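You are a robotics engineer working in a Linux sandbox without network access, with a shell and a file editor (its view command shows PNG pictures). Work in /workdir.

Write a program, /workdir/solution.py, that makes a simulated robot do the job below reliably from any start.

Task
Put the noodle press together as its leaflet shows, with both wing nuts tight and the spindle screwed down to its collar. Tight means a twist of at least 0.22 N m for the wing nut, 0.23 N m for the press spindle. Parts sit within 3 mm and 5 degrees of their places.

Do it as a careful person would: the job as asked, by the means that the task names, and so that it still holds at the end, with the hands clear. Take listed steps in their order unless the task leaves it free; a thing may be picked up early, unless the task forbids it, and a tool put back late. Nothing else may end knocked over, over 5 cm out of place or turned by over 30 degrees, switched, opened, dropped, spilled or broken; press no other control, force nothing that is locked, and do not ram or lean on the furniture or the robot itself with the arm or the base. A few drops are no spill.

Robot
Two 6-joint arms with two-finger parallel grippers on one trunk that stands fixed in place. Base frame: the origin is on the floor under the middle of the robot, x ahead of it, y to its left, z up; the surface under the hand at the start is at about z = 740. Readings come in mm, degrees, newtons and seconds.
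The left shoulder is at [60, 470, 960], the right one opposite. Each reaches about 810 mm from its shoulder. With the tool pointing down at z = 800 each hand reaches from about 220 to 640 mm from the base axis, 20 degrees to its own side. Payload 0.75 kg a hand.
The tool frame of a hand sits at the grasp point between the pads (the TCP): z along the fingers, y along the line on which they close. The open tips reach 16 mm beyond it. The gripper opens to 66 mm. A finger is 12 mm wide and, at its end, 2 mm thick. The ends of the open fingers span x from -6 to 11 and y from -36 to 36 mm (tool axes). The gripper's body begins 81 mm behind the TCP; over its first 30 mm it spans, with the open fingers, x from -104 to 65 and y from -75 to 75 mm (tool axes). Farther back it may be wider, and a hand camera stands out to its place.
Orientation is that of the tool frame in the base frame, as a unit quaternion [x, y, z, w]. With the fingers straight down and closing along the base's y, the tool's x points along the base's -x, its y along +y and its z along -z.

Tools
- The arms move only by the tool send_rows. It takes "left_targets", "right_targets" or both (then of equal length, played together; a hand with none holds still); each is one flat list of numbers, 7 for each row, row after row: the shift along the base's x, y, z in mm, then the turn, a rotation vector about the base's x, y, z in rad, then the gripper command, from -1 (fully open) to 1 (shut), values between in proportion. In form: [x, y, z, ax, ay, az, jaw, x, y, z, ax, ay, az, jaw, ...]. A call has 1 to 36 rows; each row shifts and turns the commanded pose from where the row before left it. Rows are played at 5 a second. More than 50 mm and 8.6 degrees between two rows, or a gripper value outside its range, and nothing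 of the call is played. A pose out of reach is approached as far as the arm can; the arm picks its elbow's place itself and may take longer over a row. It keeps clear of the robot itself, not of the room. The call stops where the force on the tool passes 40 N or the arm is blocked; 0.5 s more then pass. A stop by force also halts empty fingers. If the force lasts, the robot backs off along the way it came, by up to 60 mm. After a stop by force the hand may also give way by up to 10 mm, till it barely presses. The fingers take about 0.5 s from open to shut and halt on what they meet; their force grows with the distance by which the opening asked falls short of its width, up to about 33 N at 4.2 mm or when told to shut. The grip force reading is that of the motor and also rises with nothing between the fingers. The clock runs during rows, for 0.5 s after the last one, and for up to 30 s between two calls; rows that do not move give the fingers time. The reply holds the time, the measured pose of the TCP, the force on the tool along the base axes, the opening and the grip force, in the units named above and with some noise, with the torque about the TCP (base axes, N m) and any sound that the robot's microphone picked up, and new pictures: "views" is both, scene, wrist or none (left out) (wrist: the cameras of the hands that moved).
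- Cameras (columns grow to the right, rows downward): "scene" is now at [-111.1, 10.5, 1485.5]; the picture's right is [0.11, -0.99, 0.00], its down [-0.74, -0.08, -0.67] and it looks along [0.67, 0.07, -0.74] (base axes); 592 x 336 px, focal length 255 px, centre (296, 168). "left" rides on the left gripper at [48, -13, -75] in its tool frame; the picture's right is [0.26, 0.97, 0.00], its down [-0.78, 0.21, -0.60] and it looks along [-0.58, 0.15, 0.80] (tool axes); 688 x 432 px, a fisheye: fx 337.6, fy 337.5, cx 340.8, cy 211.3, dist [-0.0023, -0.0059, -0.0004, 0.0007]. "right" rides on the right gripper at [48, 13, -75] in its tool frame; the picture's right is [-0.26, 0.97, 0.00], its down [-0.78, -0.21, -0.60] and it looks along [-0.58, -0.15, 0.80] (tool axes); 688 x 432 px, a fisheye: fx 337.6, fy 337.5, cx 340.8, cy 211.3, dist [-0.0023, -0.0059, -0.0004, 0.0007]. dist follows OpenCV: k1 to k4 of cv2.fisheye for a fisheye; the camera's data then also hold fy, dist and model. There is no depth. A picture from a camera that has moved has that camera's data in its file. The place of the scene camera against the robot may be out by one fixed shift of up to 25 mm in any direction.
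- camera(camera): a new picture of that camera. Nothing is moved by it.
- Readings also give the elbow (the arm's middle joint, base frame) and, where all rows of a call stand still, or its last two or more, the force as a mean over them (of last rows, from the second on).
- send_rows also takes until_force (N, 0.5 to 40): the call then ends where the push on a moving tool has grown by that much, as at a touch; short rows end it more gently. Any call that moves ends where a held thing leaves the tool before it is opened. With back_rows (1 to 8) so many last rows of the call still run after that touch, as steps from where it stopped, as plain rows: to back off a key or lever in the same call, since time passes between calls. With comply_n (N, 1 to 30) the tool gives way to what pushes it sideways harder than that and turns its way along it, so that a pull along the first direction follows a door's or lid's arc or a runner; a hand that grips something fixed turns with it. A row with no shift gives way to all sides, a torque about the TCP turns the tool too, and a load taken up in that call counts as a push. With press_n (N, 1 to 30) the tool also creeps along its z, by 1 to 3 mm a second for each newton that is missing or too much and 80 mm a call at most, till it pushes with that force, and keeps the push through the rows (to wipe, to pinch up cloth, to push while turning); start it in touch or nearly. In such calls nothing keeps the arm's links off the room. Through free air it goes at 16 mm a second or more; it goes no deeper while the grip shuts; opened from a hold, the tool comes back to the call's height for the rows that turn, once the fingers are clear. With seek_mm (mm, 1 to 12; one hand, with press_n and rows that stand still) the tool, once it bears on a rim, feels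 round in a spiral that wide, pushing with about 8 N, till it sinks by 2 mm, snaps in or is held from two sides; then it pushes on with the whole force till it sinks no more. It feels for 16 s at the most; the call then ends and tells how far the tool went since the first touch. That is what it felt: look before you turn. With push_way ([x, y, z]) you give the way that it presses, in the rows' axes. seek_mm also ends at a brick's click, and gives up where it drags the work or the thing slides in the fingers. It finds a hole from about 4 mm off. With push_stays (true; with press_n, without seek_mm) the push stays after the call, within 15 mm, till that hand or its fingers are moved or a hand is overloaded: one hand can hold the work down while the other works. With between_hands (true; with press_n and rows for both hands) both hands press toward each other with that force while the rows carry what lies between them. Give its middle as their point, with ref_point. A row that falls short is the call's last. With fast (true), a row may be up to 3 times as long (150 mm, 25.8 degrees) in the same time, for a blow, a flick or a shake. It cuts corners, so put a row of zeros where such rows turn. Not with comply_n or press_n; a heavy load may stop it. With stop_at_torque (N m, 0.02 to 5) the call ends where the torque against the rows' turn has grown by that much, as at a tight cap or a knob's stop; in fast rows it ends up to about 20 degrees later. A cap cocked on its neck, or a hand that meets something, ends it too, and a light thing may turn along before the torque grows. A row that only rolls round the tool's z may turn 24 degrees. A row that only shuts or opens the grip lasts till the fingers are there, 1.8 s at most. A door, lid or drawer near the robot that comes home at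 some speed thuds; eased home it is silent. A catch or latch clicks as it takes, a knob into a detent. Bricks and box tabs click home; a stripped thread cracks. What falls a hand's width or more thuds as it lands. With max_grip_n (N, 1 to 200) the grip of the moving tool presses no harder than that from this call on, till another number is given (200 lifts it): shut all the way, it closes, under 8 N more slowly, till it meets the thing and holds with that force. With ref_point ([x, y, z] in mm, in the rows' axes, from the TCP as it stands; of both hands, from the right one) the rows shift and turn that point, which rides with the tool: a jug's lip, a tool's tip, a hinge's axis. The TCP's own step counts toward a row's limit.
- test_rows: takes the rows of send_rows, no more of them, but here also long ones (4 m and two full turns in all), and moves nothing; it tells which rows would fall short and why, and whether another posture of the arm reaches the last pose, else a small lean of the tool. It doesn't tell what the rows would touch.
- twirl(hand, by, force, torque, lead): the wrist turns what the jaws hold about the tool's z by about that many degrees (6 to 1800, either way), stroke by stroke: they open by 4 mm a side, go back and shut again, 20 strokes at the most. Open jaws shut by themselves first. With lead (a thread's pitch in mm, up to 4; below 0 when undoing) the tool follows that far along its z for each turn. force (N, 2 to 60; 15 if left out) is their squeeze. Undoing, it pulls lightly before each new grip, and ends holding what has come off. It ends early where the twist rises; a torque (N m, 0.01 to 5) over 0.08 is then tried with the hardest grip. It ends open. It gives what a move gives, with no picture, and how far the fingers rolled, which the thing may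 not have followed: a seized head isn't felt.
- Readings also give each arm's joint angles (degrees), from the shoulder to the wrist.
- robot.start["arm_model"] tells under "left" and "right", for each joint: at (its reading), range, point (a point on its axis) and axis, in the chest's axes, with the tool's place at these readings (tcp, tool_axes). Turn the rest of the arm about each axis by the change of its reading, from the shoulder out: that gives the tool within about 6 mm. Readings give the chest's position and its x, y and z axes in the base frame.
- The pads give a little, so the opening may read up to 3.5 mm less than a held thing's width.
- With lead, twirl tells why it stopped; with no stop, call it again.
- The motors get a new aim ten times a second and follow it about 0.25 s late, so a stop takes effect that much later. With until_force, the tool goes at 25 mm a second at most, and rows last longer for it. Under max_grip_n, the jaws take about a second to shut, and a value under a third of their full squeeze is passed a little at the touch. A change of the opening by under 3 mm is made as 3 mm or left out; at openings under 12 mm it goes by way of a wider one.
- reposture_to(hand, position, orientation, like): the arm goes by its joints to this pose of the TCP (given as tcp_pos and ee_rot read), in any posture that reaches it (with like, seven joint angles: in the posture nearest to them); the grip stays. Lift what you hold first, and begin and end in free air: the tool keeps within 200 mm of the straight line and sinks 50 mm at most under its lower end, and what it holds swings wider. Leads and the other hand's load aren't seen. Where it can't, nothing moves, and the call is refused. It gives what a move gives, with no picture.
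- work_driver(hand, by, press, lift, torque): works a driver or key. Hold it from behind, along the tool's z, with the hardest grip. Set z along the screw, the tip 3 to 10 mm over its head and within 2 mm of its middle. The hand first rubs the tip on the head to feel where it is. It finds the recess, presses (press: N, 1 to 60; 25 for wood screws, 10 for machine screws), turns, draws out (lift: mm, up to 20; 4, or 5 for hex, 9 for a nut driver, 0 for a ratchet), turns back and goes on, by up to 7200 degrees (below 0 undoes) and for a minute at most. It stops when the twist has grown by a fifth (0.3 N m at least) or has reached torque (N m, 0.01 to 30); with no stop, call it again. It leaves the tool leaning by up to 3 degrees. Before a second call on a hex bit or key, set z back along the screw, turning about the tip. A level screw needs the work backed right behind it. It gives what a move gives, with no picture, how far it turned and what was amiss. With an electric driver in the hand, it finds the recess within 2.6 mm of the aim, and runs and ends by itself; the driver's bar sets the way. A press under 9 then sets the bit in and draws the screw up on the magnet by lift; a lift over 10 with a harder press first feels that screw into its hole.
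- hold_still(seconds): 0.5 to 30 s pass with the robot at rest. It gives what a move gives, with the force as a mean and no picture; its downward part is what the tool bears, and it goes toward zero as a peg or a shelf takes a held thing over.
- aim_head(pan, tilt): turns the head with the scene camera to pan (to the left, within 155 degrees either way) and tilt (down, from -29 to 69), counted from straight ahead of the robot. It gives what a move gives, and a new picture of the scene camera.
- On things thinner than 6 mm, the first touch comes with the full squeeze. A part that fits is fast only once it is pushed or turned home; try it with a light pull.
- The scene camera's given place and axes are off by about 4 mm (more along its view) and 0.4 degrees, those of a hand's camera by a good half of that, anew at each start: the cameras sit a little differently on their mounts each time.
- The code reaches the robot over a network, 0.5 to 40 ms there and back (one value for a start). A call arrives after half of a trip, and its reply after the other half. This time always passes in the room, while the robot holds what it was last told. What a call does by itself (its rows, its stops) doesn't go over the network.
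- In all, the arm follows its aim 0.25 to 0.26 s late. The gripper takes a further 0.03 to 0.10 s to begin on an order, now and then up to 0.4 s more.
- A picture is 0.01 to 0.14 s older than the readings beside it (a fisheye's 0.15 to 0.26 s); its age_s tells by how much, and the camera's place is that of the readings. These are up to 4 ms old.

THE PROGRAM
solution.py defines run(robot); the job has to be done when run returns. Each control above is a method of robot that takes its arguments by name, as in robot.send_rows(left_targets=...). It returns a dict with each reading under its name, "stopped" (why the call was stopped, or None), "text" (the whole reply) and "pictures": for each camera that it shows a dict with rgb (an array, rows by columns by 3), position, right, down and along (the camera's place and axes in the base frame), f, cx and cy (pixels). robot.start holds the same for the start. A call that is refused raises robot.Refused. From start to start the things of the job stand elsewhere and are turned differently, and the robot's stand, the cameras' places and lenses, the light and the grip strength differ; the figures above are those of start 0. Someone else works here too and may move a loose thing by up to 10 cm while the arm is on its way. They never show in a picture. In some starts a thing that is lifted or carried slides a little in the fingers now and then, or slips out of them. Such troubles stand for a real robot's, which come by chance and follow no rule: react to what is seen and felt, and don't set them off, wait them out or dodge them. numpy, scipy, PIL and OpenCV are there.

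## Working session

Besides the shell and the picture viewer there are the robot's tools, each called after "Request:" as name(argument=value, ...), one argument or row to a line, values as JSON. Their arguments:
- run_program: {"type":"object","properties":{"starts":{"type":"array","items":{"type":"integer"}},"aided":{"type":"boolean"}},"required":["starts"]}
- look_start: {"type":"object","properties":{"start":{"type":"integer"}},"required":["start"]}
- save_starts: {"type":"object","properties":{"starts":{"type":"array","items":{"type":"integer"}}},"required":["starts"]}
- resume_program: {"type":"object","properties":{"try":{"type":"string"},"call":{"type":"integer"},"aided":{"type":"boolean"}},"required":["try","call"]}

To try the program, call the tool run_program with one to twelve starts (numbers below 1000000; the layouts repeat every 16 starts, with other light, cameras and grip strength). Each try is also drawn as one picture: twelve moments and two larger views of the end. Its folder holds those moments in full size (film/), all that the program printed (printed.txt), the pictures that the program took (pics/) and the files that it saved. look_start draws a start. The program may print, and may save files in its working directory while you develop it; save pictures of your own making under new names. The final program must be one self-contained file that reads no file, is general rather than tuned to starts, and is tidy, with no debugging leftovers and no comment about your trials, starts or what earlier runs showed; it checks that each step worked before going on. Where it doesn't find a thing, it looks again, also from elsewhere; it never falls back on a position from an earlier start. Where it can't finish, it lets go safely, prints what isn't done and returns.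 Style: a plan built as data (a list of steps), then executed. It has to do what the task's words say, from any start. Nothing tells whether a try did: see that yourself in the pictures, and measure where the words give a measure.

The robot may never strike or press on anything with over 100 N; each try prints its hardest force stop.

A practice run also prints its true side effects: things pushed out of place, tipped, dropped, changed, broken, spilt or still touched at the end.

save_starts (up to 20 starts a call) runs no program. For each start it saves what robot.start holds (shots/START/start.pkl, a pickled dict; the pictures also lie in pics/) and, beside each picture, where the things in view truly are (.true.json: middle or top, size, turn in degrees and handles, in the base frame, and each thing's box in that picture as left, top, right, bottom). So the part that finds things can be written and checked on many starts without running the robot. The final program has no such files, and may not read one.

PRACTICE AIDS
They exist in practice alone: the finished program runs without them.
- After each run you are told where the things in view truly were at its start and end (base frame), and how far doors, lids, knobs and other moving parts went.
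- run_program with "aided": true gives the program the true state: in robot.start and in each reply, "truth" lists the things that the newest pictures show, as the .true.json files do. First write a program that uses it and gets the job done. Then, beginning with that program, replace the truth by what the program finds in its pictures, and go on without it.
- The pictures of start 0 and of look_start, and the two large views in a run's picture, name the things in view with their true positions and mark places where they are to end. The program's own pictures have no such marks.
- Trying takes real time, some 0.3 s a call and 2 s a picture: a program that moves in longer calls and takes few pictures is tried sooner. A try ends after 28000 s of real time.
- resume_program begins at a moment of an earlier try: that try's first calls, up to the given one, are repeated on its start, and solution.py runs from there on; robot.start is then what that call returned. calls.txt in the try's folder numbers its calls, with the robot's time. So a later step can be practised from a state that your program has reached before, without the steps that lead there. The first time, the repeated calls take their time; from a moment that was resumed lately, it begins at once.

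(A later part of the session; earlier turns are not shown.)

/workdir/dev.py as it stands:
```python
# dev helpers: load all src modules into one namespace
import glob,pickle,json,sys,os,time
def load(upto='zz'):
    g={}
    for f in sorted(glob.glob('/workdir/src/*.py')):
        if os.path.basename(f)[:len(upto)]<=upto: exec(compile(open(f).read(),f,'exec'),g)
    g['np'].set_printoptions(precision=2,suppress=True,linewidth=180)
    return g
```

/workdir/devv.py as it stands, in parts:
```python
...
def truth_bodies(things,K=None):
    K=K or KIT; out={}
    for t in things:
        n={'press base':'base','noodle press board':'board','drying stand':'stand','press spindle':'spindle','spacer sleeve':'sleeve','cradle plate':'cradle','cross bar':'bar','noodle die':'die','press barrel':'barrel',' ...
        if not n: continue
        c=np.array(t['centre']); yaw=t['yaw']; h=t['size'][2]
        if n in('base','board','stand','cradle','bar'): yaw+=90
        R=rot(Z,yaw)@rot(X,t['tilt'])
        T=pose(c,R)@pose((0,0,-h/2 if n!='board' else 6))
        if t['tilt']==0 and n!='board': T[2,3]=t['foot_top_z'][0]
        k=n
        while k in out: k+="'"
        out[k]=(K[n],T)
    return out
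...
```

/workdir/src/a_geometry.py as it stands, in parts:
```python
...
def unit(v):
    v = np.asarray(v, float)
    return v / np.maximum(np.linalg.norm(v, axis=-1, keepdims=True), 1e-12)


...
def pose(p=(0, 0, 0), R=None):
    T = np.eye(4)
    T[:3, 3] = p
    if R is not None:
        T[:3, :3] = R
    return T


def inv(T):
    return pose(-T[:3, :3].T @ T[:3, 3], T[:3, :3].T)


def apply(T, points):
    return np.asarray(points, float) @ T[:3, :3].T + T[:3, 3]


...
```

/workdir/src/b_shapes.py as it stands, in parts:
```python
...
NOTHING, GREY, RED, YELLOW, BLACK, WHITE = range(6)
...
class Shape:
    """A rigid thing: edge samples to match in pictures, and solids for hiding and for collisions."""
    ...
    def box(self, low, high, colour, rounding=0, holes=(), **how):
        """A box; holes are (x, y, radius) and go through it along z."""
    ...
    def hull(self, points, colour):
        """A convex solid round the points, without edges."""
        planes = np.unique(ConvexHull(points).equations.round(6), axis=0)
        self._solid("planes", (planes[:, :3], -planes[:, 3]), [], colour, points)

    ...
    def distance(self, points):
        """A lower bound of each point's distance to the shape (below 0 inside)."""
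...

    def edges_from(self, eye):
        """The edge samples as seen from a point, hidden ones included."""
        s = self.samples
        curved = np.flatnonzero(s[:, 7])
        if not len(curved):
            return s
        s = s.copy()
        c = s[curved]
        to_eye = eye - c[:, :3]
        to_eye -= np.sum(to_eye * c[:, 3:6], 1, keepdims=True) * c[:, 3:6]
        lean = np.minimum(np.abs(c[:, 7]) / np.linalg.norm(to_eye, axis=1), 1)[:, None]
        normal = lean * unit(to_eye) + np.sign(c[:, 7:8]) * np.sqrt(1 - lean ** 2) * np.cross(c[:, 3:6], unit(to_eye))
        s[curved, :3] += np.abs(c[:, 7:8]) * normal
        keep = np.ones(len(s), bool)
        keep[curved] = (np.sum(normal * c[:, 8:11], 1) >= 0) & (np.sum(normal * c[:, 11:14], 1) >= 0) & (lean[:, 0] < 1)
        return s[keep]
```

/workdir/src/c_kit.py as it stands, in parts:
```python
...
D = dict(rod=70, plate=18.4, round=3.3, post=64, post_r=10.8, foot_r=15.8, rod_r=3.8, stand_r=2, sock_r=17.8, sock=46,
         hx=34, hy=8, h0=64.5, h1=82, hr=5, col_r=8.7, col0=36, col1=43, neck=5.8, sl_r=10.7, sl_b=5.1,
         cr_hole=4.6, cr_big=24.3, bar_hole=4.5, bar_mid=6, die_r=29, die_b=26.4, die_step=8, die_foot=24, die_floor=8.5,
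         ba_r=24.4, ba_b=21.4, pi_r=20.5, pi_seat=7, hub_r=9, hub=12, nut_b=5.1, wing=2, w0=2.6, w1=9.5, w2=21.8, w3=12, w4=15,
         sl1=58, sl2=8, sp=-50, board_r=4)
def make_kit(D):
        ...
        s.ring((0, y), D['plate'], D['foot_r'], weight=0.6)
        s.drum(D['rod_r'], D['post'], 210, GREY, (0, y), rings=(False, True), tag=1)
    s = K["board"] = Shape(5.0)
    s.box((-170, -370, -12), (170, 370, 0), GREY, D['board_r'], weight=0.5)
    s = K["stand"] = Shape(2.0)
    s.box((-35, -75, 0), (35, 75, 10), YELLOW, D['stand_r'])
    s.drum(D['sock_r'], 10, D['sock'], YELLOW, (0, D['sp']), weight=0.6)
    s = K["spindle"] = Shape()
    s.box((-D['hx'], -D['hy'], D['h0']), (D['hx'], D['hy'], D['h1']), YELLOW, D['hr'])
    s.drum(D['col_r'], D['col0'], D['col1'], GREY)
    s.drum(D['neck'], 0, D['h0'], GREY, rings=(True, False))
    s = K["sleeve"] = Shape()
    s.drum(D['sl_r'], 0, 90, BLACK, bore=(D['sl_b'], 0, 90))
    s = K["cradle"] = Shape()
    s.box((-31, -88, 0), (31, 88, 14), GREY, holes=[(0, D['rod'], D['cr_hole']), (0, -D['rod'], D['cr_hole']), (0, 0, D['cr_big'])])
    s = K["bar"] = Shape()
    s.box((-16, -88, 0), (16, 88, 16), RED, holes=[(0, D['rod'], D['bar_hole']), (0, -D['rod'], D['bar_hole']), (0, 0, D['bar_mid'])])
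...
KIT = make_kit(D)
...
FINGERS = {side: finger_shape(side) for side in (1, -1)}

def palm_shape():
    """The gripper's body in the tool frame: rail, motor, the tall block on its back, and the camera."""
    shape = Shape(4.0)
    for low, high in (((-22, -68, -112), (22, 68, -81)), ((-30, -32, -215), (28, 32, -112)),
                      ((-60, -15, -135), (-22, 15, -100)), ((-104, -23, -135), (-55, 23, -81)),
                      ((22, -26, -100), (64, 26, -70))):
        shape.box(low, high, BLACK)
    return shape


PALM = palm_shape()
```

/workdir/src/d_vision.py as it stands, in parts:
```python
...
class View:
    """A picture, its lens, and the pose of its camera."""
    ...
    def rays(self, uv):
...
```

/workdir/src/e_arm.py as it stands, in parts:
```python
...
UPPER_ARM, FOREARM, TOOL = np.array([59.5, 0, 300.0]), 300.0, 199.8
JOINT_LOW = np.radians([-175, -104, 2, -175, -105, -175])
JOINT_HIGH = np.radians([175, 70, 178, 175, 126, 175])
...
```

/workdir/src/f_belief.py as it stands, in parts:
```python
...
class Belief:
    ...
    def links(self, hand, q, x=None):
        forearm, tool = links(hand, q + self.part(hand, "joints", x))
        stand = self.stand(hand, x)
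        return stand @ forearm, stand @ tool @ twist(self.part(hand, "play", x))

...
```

```bash
cd /workdir && ls runs/* runs/003_start8/pics runs/003_start8/film | head -100; cat mont.py crop.py; cat shots/8/pics/000_scene.true.json | head -c 2500
```

```text
runs/002_start1:
pics

runs/003_start8:
calls.txt
film
film.png
log.pkl
pics
printed.txt
solution.py

runs/003_start8/film:
00_0s.png
01_6s.png
02_6s.png
03_12s.png
04_19s.png
05_19s.png
06_24s.png
07_24s.png
08_30s.png
09_33s.png
10_33s.png
11_33s.png

runs/003_start8/pics:
000_left.json
000_left.png
000_right.json
000_right.png
000_scene.json
000_scene.png
001_left.json
001_left.png
002_right.json
002_right.png
003_right.json
003_right.png
005_right.json
005_right.png
006_right.json
006_right.png
007_right.json
007_right.png
008_right.json
008_right.png
009_right.json
009_right.png
010_right.json
010_right.png
012_right.json
012_right.png
013_right.json
013_right.png
014_right.json
014_right.png
016_right.json
016_right.png
017_right.json
017_right.png
018_left.json
018_left.png
020_left.json
020_left.png
021_left.json
021_left.png
022_left.json
022_left.png
024_left.json
024_left.png
025_scene.json
025_scene.png

runs/004_start8:
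calls.txt
film
film.png
log.pkl
pics
printed.txt
solution.py

runs/005_start8:
calls.txt
film
film.png
pics
printed.txt
solution.py

runs/006_start8:
calls.txt
film
film.png
log.pkl
pics
printed.txt
solution.py
import sys,cv2,numpy as np
# mont.py out cols scale [r] files...
out,cols,sc=sys.argv[1],int(sys.argv[2]),float(sys.argv[3]); fs=sys.argv[4:]
rot=fs[0]=='r'
if rot: fs=fs[1:]
ims=[]
for f in fs:
    a=cv2.imread(f)
    if rot and 'scene' not in f: a=a[::-1,::-1].copy()
    a=cv2.resize(a,(int(688*sc),int(432*sc)),interpolation=cv2.INTER_AREA if sc<1 else cv2.INTER_CUBIC)
    cv2.putText(a,f.split('/')[-1][:-4],(3,14),0,0.5,(0,255,0),1)
    ims.append(a)
while len(ims)%cols: ims.append(0*ims[0])
cv2.imwrite(out,np.vstack([np.hstack(ims[i:i+cols]) for i in range(0,len(ims),cols)]))
import sys,cv2,numpy as np
# crop.py out scale file x0 y0 x1 y1 [file ...]  (coordinates in the 180-degree rotated picture)
out,sc=sys.argv[1],float(sys.argv[2]); a=sys.argv[3:]; ims=[]
while a:
    f=a[0]; x0,y0,x1,y1=map(int,a[1:5]); a=a[5:]
    im=cv2.imread(f)
    if 'scene' not in f: im=im[::-1,::-1]
    ims.append(cv2.resize(im[y0:y1,x0:x1],None,fx=sc,fy=sc,interpolation=cv2.INTER_CUBIC))
H=max(i.shape[0] for i in ims)
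cv2.imwrite(out,np.hstack([np.pad(i,((0,H-i.shape[0]),(0,4),(0,0))) for i in ims]))
{"time_s": 0.0, "things": [{"name": "cradle plate", "centre": [292.0, 140.0, 759.0], "size": [176.0, 62.0, 14.0], "yaw": -90.0, "tilt": 0, "foot_top_z": [752.0, 766.0], "box": [224, 142, 279, 161]}, {"name": "noodle die", "centre": [537.0, 38.0, 764.0], "size": [58.0, 58.0, 24.0], "yaw": -10.0, "tilt": 0, "foot_top_z": [752.0, 776.0], "box": [278, 87, 293, 102]}, {"name": "press barrel", "centre": [484.0, 134.0, 789.0], "size": [49.0, 49.0, 75.0], "yaw": 24.0, "tilt": 0, "foot_top_z": [752.0, 827.0], "box": [249, 88, 266, 113]}, {"name": "piston", "centre": [477.0, 240.0, 781.0], "size": [41.0, 41.0, 58.0], "yaw": -105.0, "tilt": 0, "foot_top_z": [752.0, 810.0], "box": [221, 94, 236, 113]}, {"name": "spacer sleeve", "centre": [477.0, -307.0, 807.0], "size": [21.0, 22.0, 90.0], "yaw": -90.0, "tilt": 0, "foot_top_z": [762.0, 852.0], "box": [376, 88, 391, 111]}, {"name": "spacer sleeve", "centre": [477.0, -357.0, 807.0], "size": [21.0, 22.0, 90.0], "yaw": -90.0, "tilt": 0, "foot_top_z": [762.0, 852.0], "box": [390, 88, 406, 111]}, {"name": "cross bar", "centre": [382.0, 140.0, 760.0], "size": [176.0, 32.0, 16.0], "yaw": -90.0, "tilt": 0, "foot_top_z": [752.0, 768.0], "box": [228, 123, 280, 134]}, {"name": "wing nut", "centre": [412.0, -310.0, 761.0], "size": [40.0, 18.0, 22.0], "yaw": -55.0, "tilt": 90, "foot_top_z": [752.0, 770.0], "box": [378, 119, 389, 128]}, {"name": "wing nut", "centre": [504.0, -188.0, 761.0], "size": [40.0, 18.0, 22.0], "yaw": -52.0, "tilt": 90, "foot_top_z": [752.0, 770.0], "box": [342, 99, 352, 107]}, {"name": "press spindle", "centre": [477.0, -415.0, 803.0], "size": [68.0, 22.0, 82.0], "yaw": 0.0, "tilt": 0, "foot_top_z": [762.0, 844.0], "box": [410, 86, 423, 104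]}, {"name": "press base", "centre": [407.0, -110.0, 857.0], "size": [210.0, 120.0, 210.0], "yaw": -90.0, "tilt": 0, "foot_top_z": [752.0, 962.0], "box": [296, 78, 361, 139]}, {"name": "noodle press board", "centre": [407.0, -110.0, 746.0], "size": [740.0, 340.0, 12.0], "yaw": -90.0, "tilt": 0, "foot_top_z": [740.0, 752.0], "box": [215, 89, 442, 170]}, {"name": "drying stand", "centre": [477.0, -365.0, 775.0], "size": [150.0, 70.0, 46.0], "yaw": -90.0, "tilt": 0, "foot_top_z": [752.0, 798.0], "box": [373, 98, 418, 118]}, {"name": "noodle press leaflet", "centre": [707.0, -94.0, 873.0], "size": [420.0, 193.0, 265.0], "yaw": -90.0, "tilt": 0, "foot_top_z": [740.0, 1005.0], "box": [262, 0, 376, 86]}, {"name": "staff t-shirt", "centre": [574.0, 422.0, 784.0], "corners": [[658.0
```

View /workdir/start0/pics/000_scene.png

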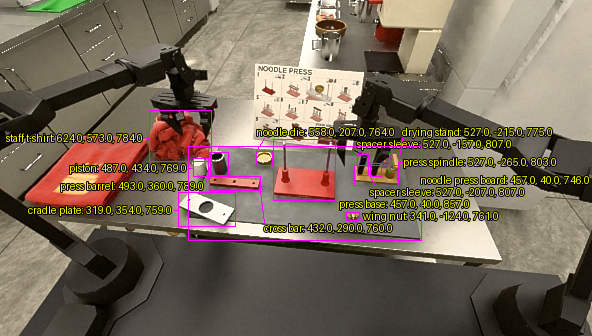

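```bash
cd /workdir && python3 mont.py pics/a.png 2 1 r runs/003_start8/pics/{005_right,009_right,013_right,017_right,020_left,024_left}.png
```

```text
(no output)
```

View /workdir/pics/a.png

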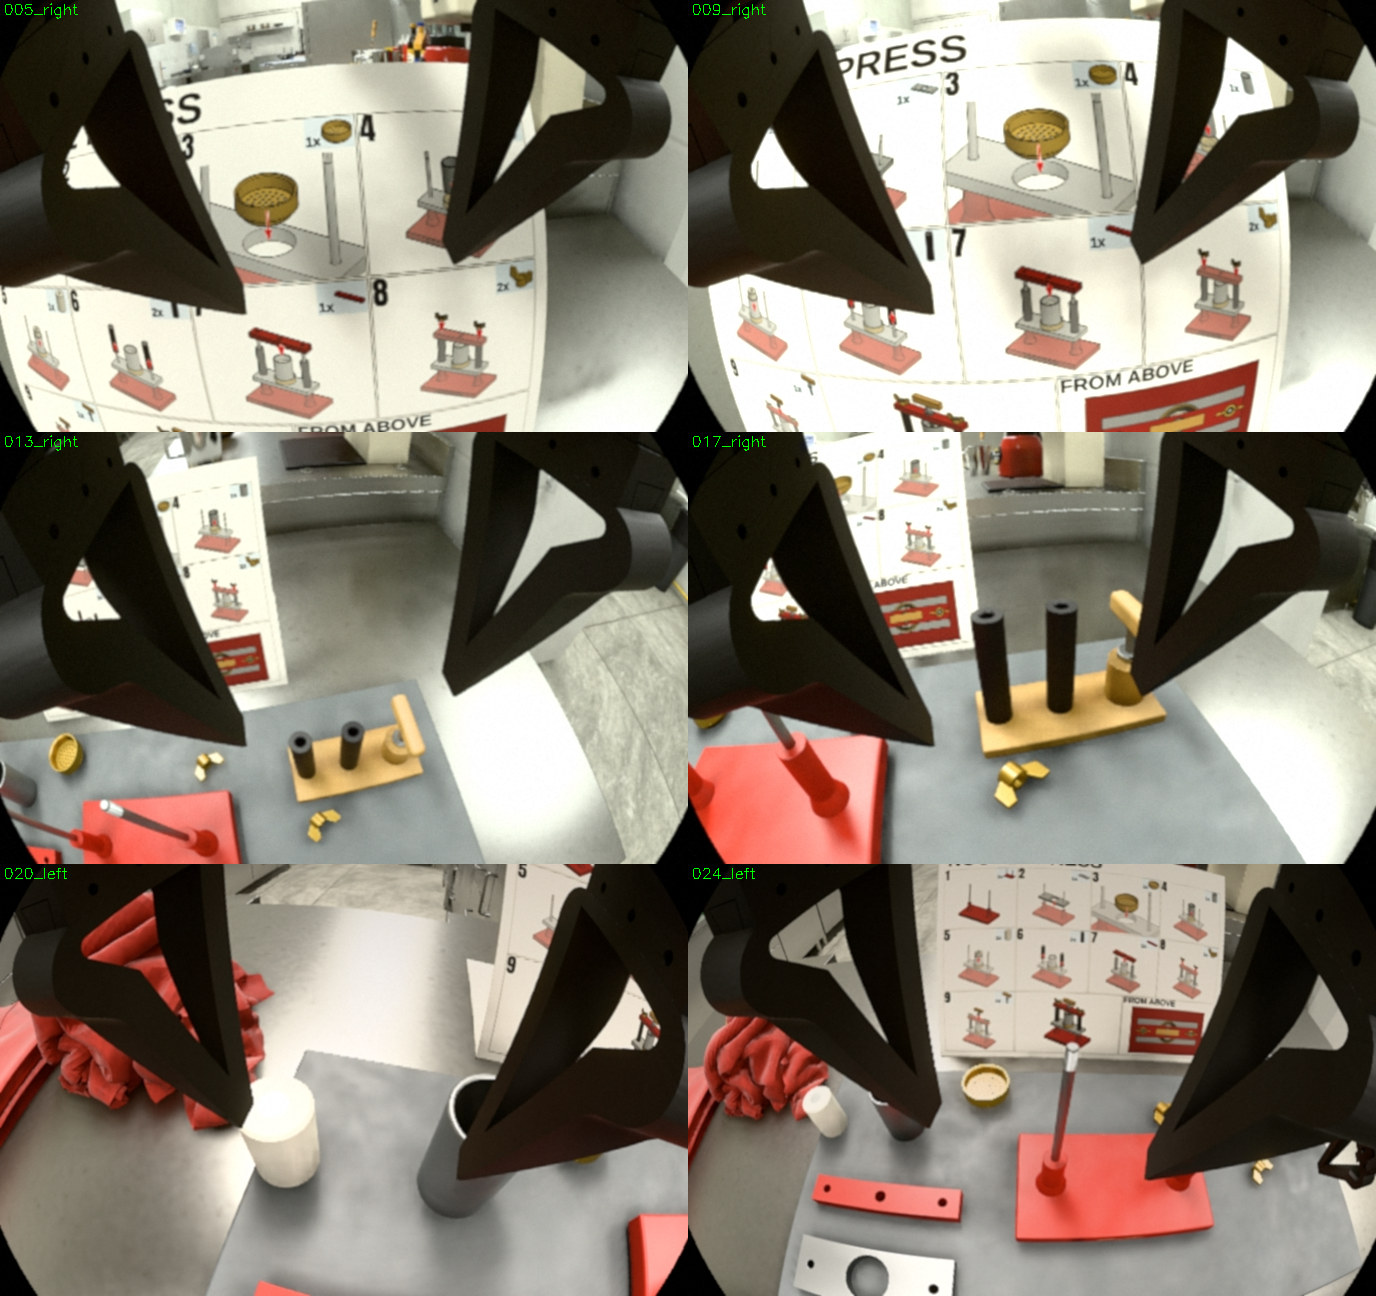

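```bash
cd /workdir && python3 - <<'E'
import json,glob,numpy as np
for s in range(16):
    seen={}
    for c in ['scene','left','right']:
        for t in json.load(open(f'shots/{s}/pics/000_{c}.true.json'))['things']: seen[t['name']]=t
    b=np.array(seen['press base']['centre'])*[1,1,0]
    for k,t in seen.items():
        if 'shirt' in k or 'leaflet' in k:
            print(s,k,np.array(t['centre'])-b,t.get('yaw'),(np.array(t['corners'])-b).round().tolist() if 'corners' in t else '',t.get('top_z'))
E
python3 mont.py pics/a.png 2 1 shots/1/pics/000_{scene,left,right}.png shots/3/pics/000_{scene,left,right}.png
```

```text
0 staff t-shirt [167. 533. 784.] None [[251.0, 431.0, 742.0], [231.0, 608.0, 801.0], [76.0, 604.0, 743.0], [103.0, 385.0, 747.0]] 884.0
1 staff t-shirt [167. 533. 784.] None [[251.0, 431.0, 742.0], [231.0, 608.0, 801.0], [76.0, 604.0, 743.0], [103.0, 385.0, 747.0]] 884.0
1 noodle press leaflet [296. 104. 873.] -88.0  None
2 staff t-shirt [167. 532. 784.] None [[251.0, 431.0, 742.0], [231.0, 608.0, 801.0], [76.0, 604.0, 743.0], [103.0, 385.0, 747.0]] 884.0
3 noodle press leaflet [315. -11. 873.] -91.0  None
4 staff t-shirt [167. 532. 784.] None [[251.0, 431.0, 742.0], [231.0, 608.0, 801.0], [76.0, 604.0, 743.0], [103.0, 385.0, 747.0]] 884.0
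4 noodle press leaflet [302. -18. 873.] -95.0  None
8 noodle press leaflet [300.  16. 873.] -90.0  None
8 staff t-shirt [167. 532. 784.] None [[251.0, 431.0, 742.0], [231.0, 608.0, 801.0], [76.0, 604.0, 743.0], [103.0, 385.0, 747.0]] 884.0
11 noodle press leaflet [300. -51. 873.] -86.0  None
12 noodle press leaflet [325. -13. 873.] -87.0  None
15 noodle press leaflet [323. -30. 873.] -101.0  None
15 staff t-shirt [167. 532. 784.] None [[251.0, 431.0, 742.0], [231.0, 608.0, 801.0], [76.0, 604.0, 743.0], [103.0, 385.0, 747.0]] 884.0
```

View /workdir/pics/a.png

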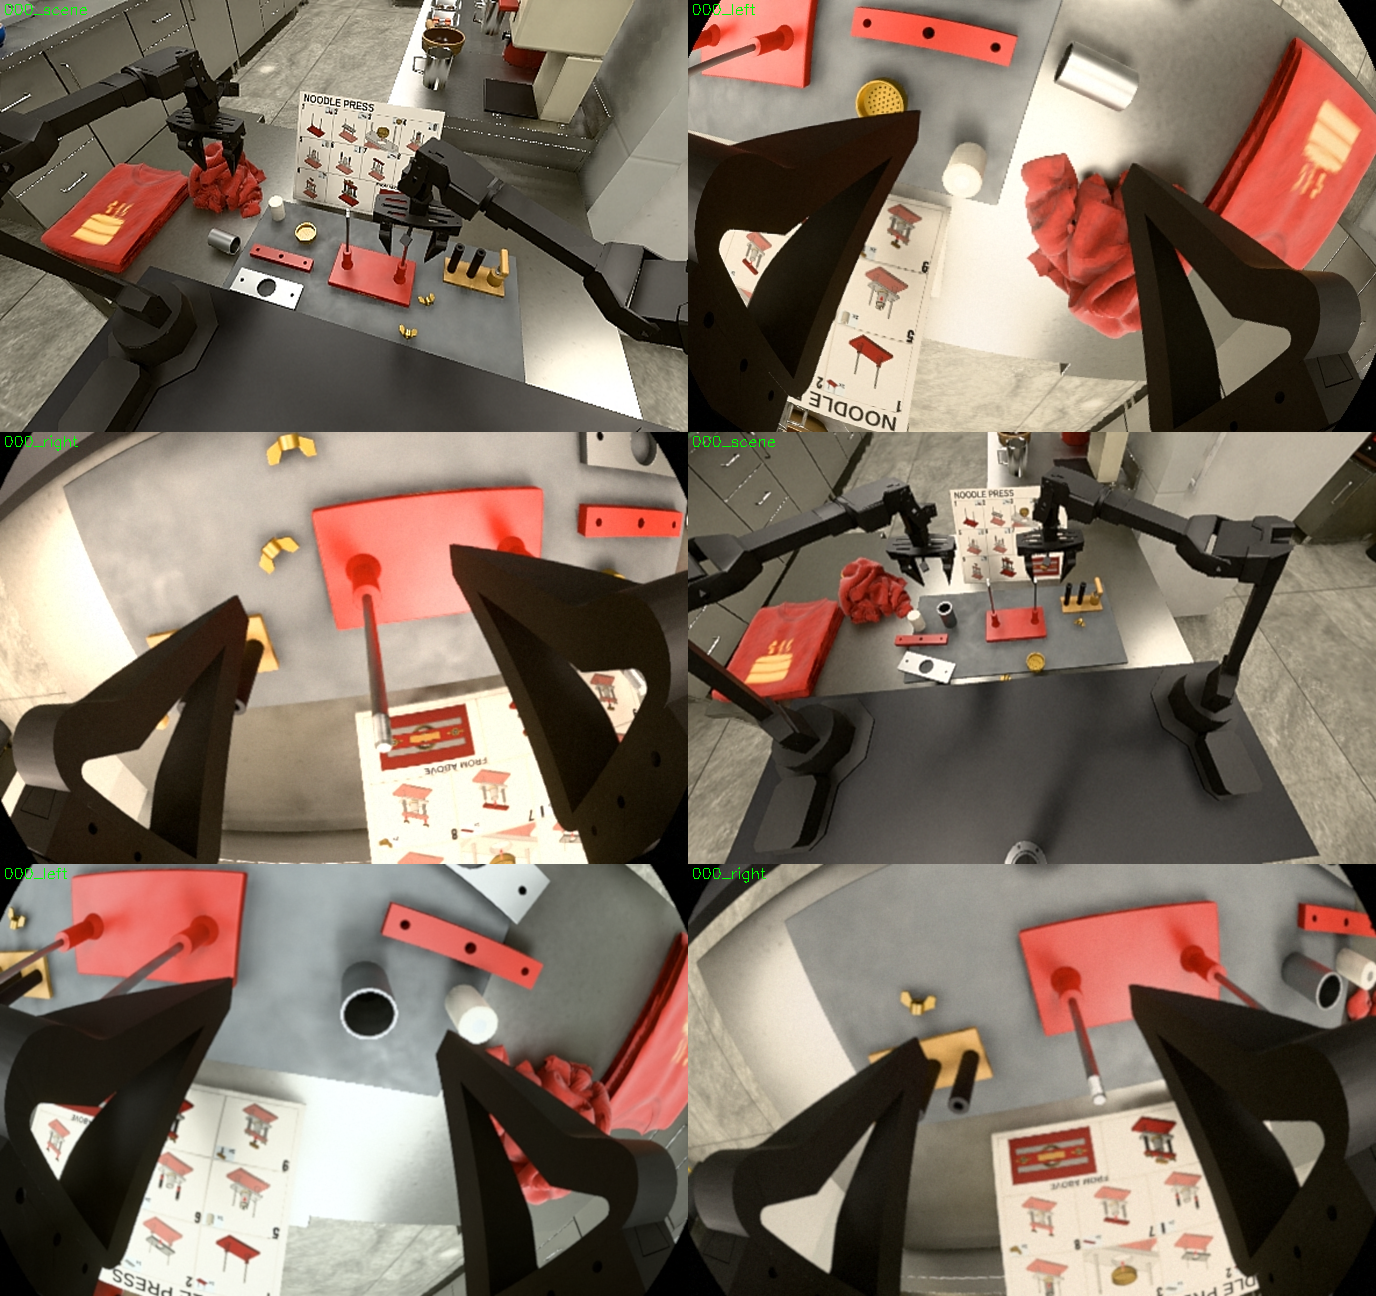

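```bash
cd /workdir && python3 - <<'E'
from devv import *
for s,c,pts in [(3,'scene',[(268,193),(420,180),(182,201),(540,326),(108,241),(445,213)]),(1,'scene',[(200,231),(550,326)]),(1,'right',[(20,75),(60,38),(100,8)])]:
    r=pickle.load(open(f'shots/{s}/start.pkl','rb')); v=View(r['pictures'][c]); d=v.rays(np.array(pts,float)); o=v.pose[:3,3]
    for z in (800,833,870): print(s,c,z,(o+d*((z-o[2])/d[:,2:]))[:,:2].round().tolist())
for s in range(16):
    r=pickle.load(open(f'shots/{s}/start.pkl','rb')); print(s,r['chest position'],np.round(r['pictures']['scene']['position']))
print(r['arm_model']['left'])
E
```

```text
3 scene 800 [[203.0, 64.0], [206.0, -497.0], [198.0, 363.0], [-238.0, -630.0], [81.0, 566.0], [76.0, -529.0]]
3 scene 833 [[187.0, 60.0], [190.0, -473.0], [182.0, 345.0], [-233.0, -600.0], [71.0, 538.0], [66.0, -503.0]]
3 scene 870 [[168.0, 57.0], [172.0, -446.0], [165.0, 324.0], [-226.0, -565.0], [59.0, 506.0], [55.0, -475.0]]
1 scene 800 [[186.0, 398.0], [192.0, -476.0]]
1 scene 833 [[171.0, 380.0], [178.0, -452.0]]
1 scene 870 [[155.0, 360.0], [161.0, -425.0]]
1 right 800 [[164.0, -302.0], [164.0, -219.0], [165.0, -161.0]]
1 right 833 [[174.0, -257.0], [174.0, -186.0], [175.0, -135.0]]
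1 right 870 [[185.0, -207.0], [185.0, -148.0], [186.0, -107.0]]
0 [0.2, 0.2, 960.0] [-111.   10. 1486.]
1 [-0.0, 0.0, 960.0] [-114.   27. 1487.]
2 [-0.1, 0.2, 960.0] [-118.    9. 1476.]
3 [0.0, 0.2, 960.0] [-124.   -7. 1470.]
4 [0.0, -0.1, 959.9] [-114.   26. 1486.]
5 [0.0, 0.0, 960.1] [-108.  -13. 1491.]
6 [-0.1, 0.1, 960.0] [-117.   -1. 1478.]
7 [-0.2, 0.0, 959.9] [-105.  -19. 1497.]
8 [-0.1, 0.0, 959.9] [-132.    1. 1463.]
9 [0.1, 0.1, 959.8] [-123.   14. 1472.]
10 [-0.2, -0.1, 960.1] [-116.    8. 1478.]
11 [0.1, -0.0, 959.8] [-128.    1. 1466.]
12 [0.0, -0.0, 960.1] [-119.   10. 1476.]
13 [-0.1, -0.1, 960.0] [-123.   -6. 1471.]
14 [-0.0, -0.1, 960.0] [-108.   30. 1496.]
15 [-0.0, -0.1, 959.9] [-120.    6. 1474.]
{'at': [28.73, -4.84, 0.0, 105.73, -0.02, 80.28, 28.54], 'range': [[-175.0, 175.0], [-104.0, 70.0], [0.0, 0.0], [2.0, 178.0], [-175.0, 175.0], [-105.0, 126.0], [-175.0, 175.0]], 'point': [[60.0, 470.0, -48.1], [60.0, 470.0, 0.0], [60.0, 470.0, 0.0], [89.8, 453.6, 304.0], [262.1, 359.2, 266.2], [348.2, 312.0, 247.3], [346.3, 313.1, 142.6]], 'axis': [[0.0, 0.0, -1.0], [0.4807, 0.8769, 0.0], [0.0, 0.0, 0.0], [0.4807, 0.8769, 0.0], [-0.8611, 0.472, 0.1889], [0.4807, 0.8769, 0.0003], [0.0178, -0.0101, 0.9998]], 'slides': [False, False, False, False, False, False, False], 'tcp': [344.7, 314.1, 47.6], 'tool_axes': [[-0.9999, 0.0025, 0.017], [0.0027, 0.9999, 0.0101], [-0.017, 0.0101, -0.9998]]}
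```

```bash
cd /workdir && cat runs/006_start8/calls.txt | head -8 | cut -c1-400; python3 - <<'E'
import pickle
L=pickle.load(open('runs/004_start8/log.pkl','rb'))
r=L[2]
print({k:(v if k not in('pictures','truth','text') else type(v)) for k,v in r.items()}); print(r['text']); 
for k,p in r['pictures'].items(): print({a:b for a,b in p.items() if a!='rgb'})
print(type(r['truth']), r['truth'][:2] if isinstance(r['truth'],list) else list(r['truth']))
E
cat t4.py exp/e3.py
```

```text
1 3.6 s send_rows
2 4.3 s send_rows
3 5.1 s send_rows
4 5.9 s send_rows
5 6.7 s send_rows
6 7.4 s send_rows
7 8.2 s send_rows
8 8.9 s send_rows
{'stopped': None, 'text': <class 'str'>, 'clock': 141.2, 'left_tcp_pos': [401.7, 60.8, 1058.2], 'left_ee_rot': [0.874, 0.004, -0.02, 0.485], 'left_contact_force': [-1.3, 1.6, -1.2], 'left_mean force': [-0.77, 0.78, 0.32], 'left_wrist_torque': [0.0, 0.14, 0.0], 'left_gripper_width': 66.0, 'left_grasp_force': 0.0, 'left_joint angles': [34.6, 14.1, 0.0, 89.9, 60.7, 55.1, -172.6], 'left_elbow': [167.9, 395.8, 1236.1], 'right_tcp_pos': [397.0, -192.7, 1079.0], 'right_ee_rot': [-0.638, 0.642, 0.312, 0.288], 'right_contact_force': [-6.1, -1.8, -2.8], 'right_mean force': [-5.3, -1.99, -2.11], 'right_wrist_torque': [-0.09, -0.01, -0.09], 'right_gripper_width': 66.0, 'right_grasp_force': 0.0, 'right_joint angles': [19.9, 1.7, 0.0, 98.1, 51.1, 70.1, -83.9], 'right_elbow': [124.2, -446.9, 1257.9], "right joints allow a turn about the tool's z of": [260.0, -90.0], 'chest position': [-0.1, 0.0, 959.9], 'chest axes': [[1.0, 0.0, 0.0], [0.0, 1.0, 0.0], [0.0, 0.0, 1.0]], 'head pan, tilt': [0.9, 62.7], 'truth': <class 'list'>, 'pictures': <class 'dict'>}
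clock: 141.2
left_tcp_pos: [401.7, 60.8, 1058.2]
left_ee_rot: [0.874, 0.004, -0.02, 0.485]
left_contact_force: [-1.3, 1.6, -1.2]
left_mean force: [-0.77, 0.78, 0.32]
left_wrist_torque: [0.0, 0.14, 0.0]
left_gripper_width: 66.0
left_grasp_force: 0.0
left_joint angles: [34.6, 14.1, 0.0, 89.9, 60.7, 55.1, -172.6]
left_elbow: [167.9, 395.8, 1236.1]
right_tcp_pos: [397.0, -192.7, 1079.0]
right_ee_rot: [-0.638, 0.642, 0.312, 0.288]
right_contact_force: [-6.1, -1.8, -2.8]
right_mean force: [-5.3, -1.99, -2.11]
right_wrist_torque: [-0.09, -0.01, -0.09]
right_gripper_width: 66.0
right_grasp_force: 0.0
right_joint angles: [19.9, 1.7, 0.0, 98.1, 51.1, 70.1, -83.9]
right_elbow: [124.2, -446.9, 1257.9]
right joints allow a turn about the tool's z of: [260.0, -90.0]
chest position: [-0.1, 0.0, 959.9]
chest axes: [[1.0, 0.0, 0.0], [0.0, 1.0, 0.0], [0.0, 0.0, 1.0]]
head pan, tilt: [0.9, 62.7]
{'position': array([ 385.3, -282.4, 1090.6]), 'right': array([-0.9615,  0.1551,  0.227 ]), 'down': array([0.2356, 0.0392, 0.971 ]), 'along': array([ 0.1417,  0.9871, -0.0742]), 'f': 337.6, 'cx': 340.8, 'cy': 211.3, 'fy': 337.5, 'dist': array([-0.0023, -0.0059, -0.0004,  0.0007]), 'model': 'fisheye', 'age_s': 0.218}
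<class 'list'> [{'name': 'cradle plate', 'centre': [292.0, 140.0, 759.0], 'size': [176.0, 62.0, 14.0], 'yaw': -90.0, 'tilt': 0, 'foot_top_z': [752.0, 766.0]}, {'name': 'noodle die', 'centre': [537.0, 38.0, 764.0], 'size': [58.0, 58.0, 24.0], 'yaw': -10.0, 'tilt': 0, 'foot_top_z': [752.0, 776.0]}]
from devv import *
L=pickle.load(open(sorted(glob.glob('runs/*'))[-1]+'/log.pkl','rb')) if (glob:=__import__('glob')) else 0
for k in '01':
    R=[r for r in L if r[0]=='loop'+k]
    lead=np.degrees([r[1]-r[2] for r in R]); q=np.degrees([r[2]-R[0][2] for r in R]); tau=np.array([jacobian('left',r[2]).T@np.r_[r[3][:3]/1000,r[3][3:]] for r in R])
    print('pose',k,np.degrees(R[0][2]))
    for j in range(6):
        print(' j',j,'lead',' '.join('%.2f'%x for x in lead[::2,j])); 
        p=np.polyfit(lead[:,j],tau[:,j],1); print('      tau=%.2f*lead+%.2f  res %.2f'%(*p,np.std(tau[:,j]-np.polyval(p,lead[:,j]))))
    for t in ('step'+k,'dither%s_1'%k,'dither%s_2'%k):
        R=[r for r in L if r[0]==t]; lead=np.degrees([r[1]-r[2] for r in R]); e=np.array([difference(forward('left',r[2]),forward('left',r[1]))[:3] for r in R])
        print(t,'lead mean',lead.mean(0),'sd',lead.std(0),'pos mean',e.mean(0),'sd',e.std(0))
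import pickle
def run(robot):
    h='left'; last=robot.start; qc=read_joints(h,last); log=[]
    def path(qs,tag):
        nonlocal qc,last
        rows=[]
        for q in qs:
            rows+=[*difference(forward(h,q),forward(h,qc)),-1]; qc=q
        last=robot.send_rows(left_targets=[float(x) for x in rows])
        log.append((tag,qc.copy(),read_joints(h,last),np.r_[last[h+'_contact_force'],last[h+'_wrist_torque']],last['left_tcp_pos'],last['left_joint angles'],last['left_ee_rot']))
    def ori(yaw,pitch): return rot(Z,yaw)@rot(Y,180-pitch)
    rng=np.random.default_rng(0)
    for k,(p,o) in enumerate([([380,250,930],(-30,30)),([407,-30,1020],(-70,45))]):
        q0=inverse(h,pose(p,ori(*o)))
        path(np.linspace(qc,q0,16)[1:],'move')
        a=np.radians([0.1,0.1,0.15,0.3,0.3,0.3])
        for d in [1]*10+[-1]*20+[1]*20+[-1]*10: path([qc+d*a],'loop%d'%k)
        for i in range(8):
            qt=q0+rng.normal(size=6)*np.radians(0.7)
            path([qt],'step%d'%k)
            A=np.radians([0.6,0.8,-0.8,1.2,1.2,-1.2])
            n=1+i%2
            path([qt+A*m*(-1)**j for j,m in enumerate([1.4,1.2,1,0.85,0.7,0.55,0.4,0.25,0.1,0]) for _ in range(n)],'dither%d_%d'%(k,n))
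    pickle.dump(log,open('log.pkl','wb'))
```

```bash
cd /workdir && python3 - <<'E'
import re
s=open('src/c_kit.py').read()
i=s.index('def palm_shape')
s=s[:i]+'''def palm_shape():
    """The gripper's body in the tool frame: rail, motor, the tall block on its back, and the camera."""
    shape = Shape(4.0)
    for low, high in (((-28, -75, -115), (25, 75, -81)), ((-30, -32, -220), (28, 32, -115)),
                      ((-60, -15, -135), (-28, 15, -108)), ((25, -21, -100), (62, 21, -70))):
        shape.box(low, high, BLACK)
    shape.hull(np.array([(x, y, z) for x, z in ((-104, -86), (-55, -108), (-55, -135), (-104, -135)) for y in (-23, 23)]), BLACK)
    return shape


def block(low, high):
    shape = Shape(20.0)
    shape.box(low, high, BLACK)
    return shape


PALM = palm_shape()
LINK = block((-28, -28, -20), (28, 28, 300))
'''
s=s.replace("s.box((-D['hx'], -D['hy'], D['h0']), (D['hx'], D['hy'], D['h1']), YELLOW, D['hr'])","s.box((-D['hy'], -D['hx'], D['h0']), (D['hy'], D['hx'], D['h1']), YELLOW, D['hr'])")
open('src/c_kit.py','w').write(s)
s=open('devv.py').read()
s=s.replace("if n in('base','board','stand','cradle','bar')","if n in('base','board','stand','cradle','bar','spindle')")
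open('devv.py','w').write(s)
s=open('src/b_shapes.py').read()
s=s.replace('''    def edges_from(self, eye):''','''    def surface(self, spacing):
        """Points all over the surface, about that far apart."""
        low, high = self.corners.min(0), self.corners.max(0)
        grid = np.meshgrid(*(np.arange(a - spacing / 2, b + spacing, spacing / 2) for a, b in zip(low, high)))
        points = np.stack(grid, -1).reshape(-1, 3)
        points = points[np.abs(self.distance(points) - spacing / 4) < spacing / 2]
        for _ in range(4):
            gap = self.distance(points)
            points = points - gap[:, None] * unit(np.array([self.distance(points + 0.01 * a) - gap for a in (X, Y, Z)]).T)
        points = np.vstack([self.corners, points[np.argsort(-np.linalg.norm(points - self.centre, axis=1))]])
        return points[np.unique(np.floor((points - low) / spacing), axis=0, return_index=True)[1]]

    def edges_from(self, eye):''')
open('src/b_shapes.py','w').write(s)
E
cat > src/g_room.py <<'E'


# ---------------------------------------------------------------- collisions
ROOMY = 15.0  # clearances are only told up to this


class Cloud:
    """Points on a moving thing, each with the margin that it should keep, sorted into small groups."""

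    def __init__(self, points, margins):
        groups = [np.c_[points, np.broadcast_to(margins, len(points))]]
        while len(groups[0]) > 24:
            groups = [half for g in groups for half in np.array_split(g[np.argsort(g[:, np.ptp(g[:, :3], axis=0).argmax()])], 2)]
        self.groups = np.array([np.resize(g, (len(groups[0]), 4)) for g in groups])
        self.centres = self.groups[..., :3].mean(1)
        self.radii = (np.linalg.norm(self.groups[..., :3] - self.centres[:, None], axis=2) + self.groups[..., 3]).max(1)
        self.centre = self.centres.mean(0)
        self.radius = (np.linalg.norm(self.centres - self.centre, axis=1) + self.radii).max()

    def clearance(self, poses, bodies):
        """For each of many poses, the least room left between the points and the (shape, pose) bodies."""
        least = np.full(len(poses), ROOMY)
        middles = poses[:, :3, :3] @ self.centre + poses[:, :3, 3]
        for shape, T in bodies:
            near = np.flatnonzero((shape.distance(apply(inv(T), middles)) < self.radius + ROOMY) & (least > -ROOMY))
            if not len(near):
                continue
            local = inv(T) @ poses[near]
            turn, shift = np.swapaxes(local[:, :3, :3], 1, 2), local[:, None, :3, 3]
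            bound = shape.distance((self.centres @ turn + shift).reshape(-1, 3)).reshape(len(near), -1) - self.radii
            m, k = np.nonzero(bound < least[near, None])
            if len(m):
                points = self.groups[k, :, :3] @ turn[m] + shift[m]
                gaps = shape.distance(points.reshape(-1, 3)).reshape(len(m), -1) - self.groups[k, :, 3]
                np.minimum.at(least, near[m], gaps.min(1))
        return least


def finger_cloud(shape):
    fine, coarse = shape.surface(3.0), shape.surface(8.0)
    points = np.vstack([fine[fine[:, 2] > -12], coarse[coarse[:, 2] <= -12]])
    return Cloud(points, 1.0 + 0.05 * (16 - points[:, 2]))


FINGER_CLOUDS = {side: finger_cloud(shape) for side, shape in FINGERS.items()}
PALM_CLOUD = Cloud(PALM.surface(11.0), 6.0)
FOREARM_CLOUD = Cloud(np.linspace(0, FOREARM, 16)[:, None] * Z, 45.0)
PART_CLOUDS = {kind: Cloud(shape.surface(7.0), 2.0) for kind, shape in KIT.items() if kind not in ("board", "base", "stand")}


def hand_bodies(tool, opening):
    return [(PALM, tool)] + [(FINGERS[side], tool @ pose(side * opening / 2 * Y)) for side in (1, -1)]


def hand_clearance(forearms, tools, opening, bodies):
    gaps = [FINGER_CLOUDS[side].clearance(tools @ pose(side * opening / 2 * Y), bodies) for side in (1, -1)]
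    return np.min(gaps + [PALM_CLOUD.clearance(tools, bodies), FOREARM_CLOUD.clearance(forearms, bodies)], 0)


def strain(q):
    """How awkward postures are: 0 at ease, infinite where they mustn't be used."""
    degrees = np.degrees(q)
    block_inward = np.maximum(np.cos(q[..., 5]) * -1, 0)
    room = np.stack([(degrees[..., 2] - 29) / 20, (degrees[..., 4] - 14) / 20, (120 - 22 * block_inward - degrees[..., 4]) / 12,
                     np.degrees(np.minimum(q - JOINT_LOW, JOINT_HIGH - q)).min(-1) / 20 - 0.2], -1)
    return np.where(room.min(-1) < 0, np.inf, np.sum(np.maximum(1 - room, 0) ** 2, -1))


LEVERS = np.array([500, 500, 400, 150, 200, 80.0])  # about how many mm a joint moves the hand for each radian


def stretch(a, b, step=10.0):
    """Postures on the straight way from a to b in joint space."""
    return np.linspace(a, b, 2 + int(np.linalg.norm((b - a) * LEVERS) / step))


def find_way(start, goal, free):
    """Postures to pass on the way from start to goal, or None. free(postures) tells which are allowed."""
    if free(stretch(start, goal)).all():
        return [start, goal]
    random = np.random.default_rng(0)
    trees = [[(start, None)], [(goal, None)]]

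    def grow(tree, target):
        k = np.argmin(np.linalg.norm((np.array([node[0] for node in tree]) - target) * LEVERS, axis=1))
        way = stretch(tree[k][0], target)
        ok = free(way)
        last = len(way) - 1 if ok.all() else np.argmin(ok) - 2
        if last > 0:
            tree.append((way[last], k))
        return tree[-1][0] if last > 0 else None, ok.all()

    def branch(tree):
        way, k = [], len(tree) - 1
        while k is not None:
            way.append(tree[k][0])
            k = tree[k][1]
        return way

    for turn in range(400):
        raised = np.radians([0, -12, 0, 0, 0, 0])
        target = start + random.random() * (goal - start) + raised + random.normal(size=6) * (60 + turn) / LEVERS
        reached, _ = grow(trees[turn % 2], target)
        if reached is not None and grow(trees[1 - turn % 2], reached)[1]:
            way = branch(trees[0])[::-1] + branch(trees[1])[1:]
            short = [way[0]]
            while len(way) > 1:
                k = next(k for k in range(len(way) - 1, 0, -1) if k == 1 or free(stretch(way[0], way[k])).all())
                way = way[k:]
                short.append(way[0])
            return short
    return None
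E
python3 - <<'E'
import time;t=time.time()
from devv import *
print(time.time()-t,[c.groups.shape for c in (FINGER_CLOUDS[1],PALM_CLOUD,*PART_CLOUDS.values())])
q=np.radians([0,0,100,0,100,0]); F,T=links('left',q); print(T, (inv(F)@T@[-104,0,-135,1]))
E
```

```text
0.7603929042816162 [(16, 22, 4), (32, 21, 4), (8, 19, 4), (8, 18, 4), (32, 18, 4), (16, 23, 4), (16, 15, 4), (16, 21, 4), (16, 14, 4), (2, 23, 4)]
[[  -0.94    0.     -0.34  346.61]
 [   0.      1.      0.    470.  ]
 [   0.34    0.     -0.94 1020.15]
 [   0.      0.      0.      1.  ]] [ 81.87   0.   391.17   1.  ]
```

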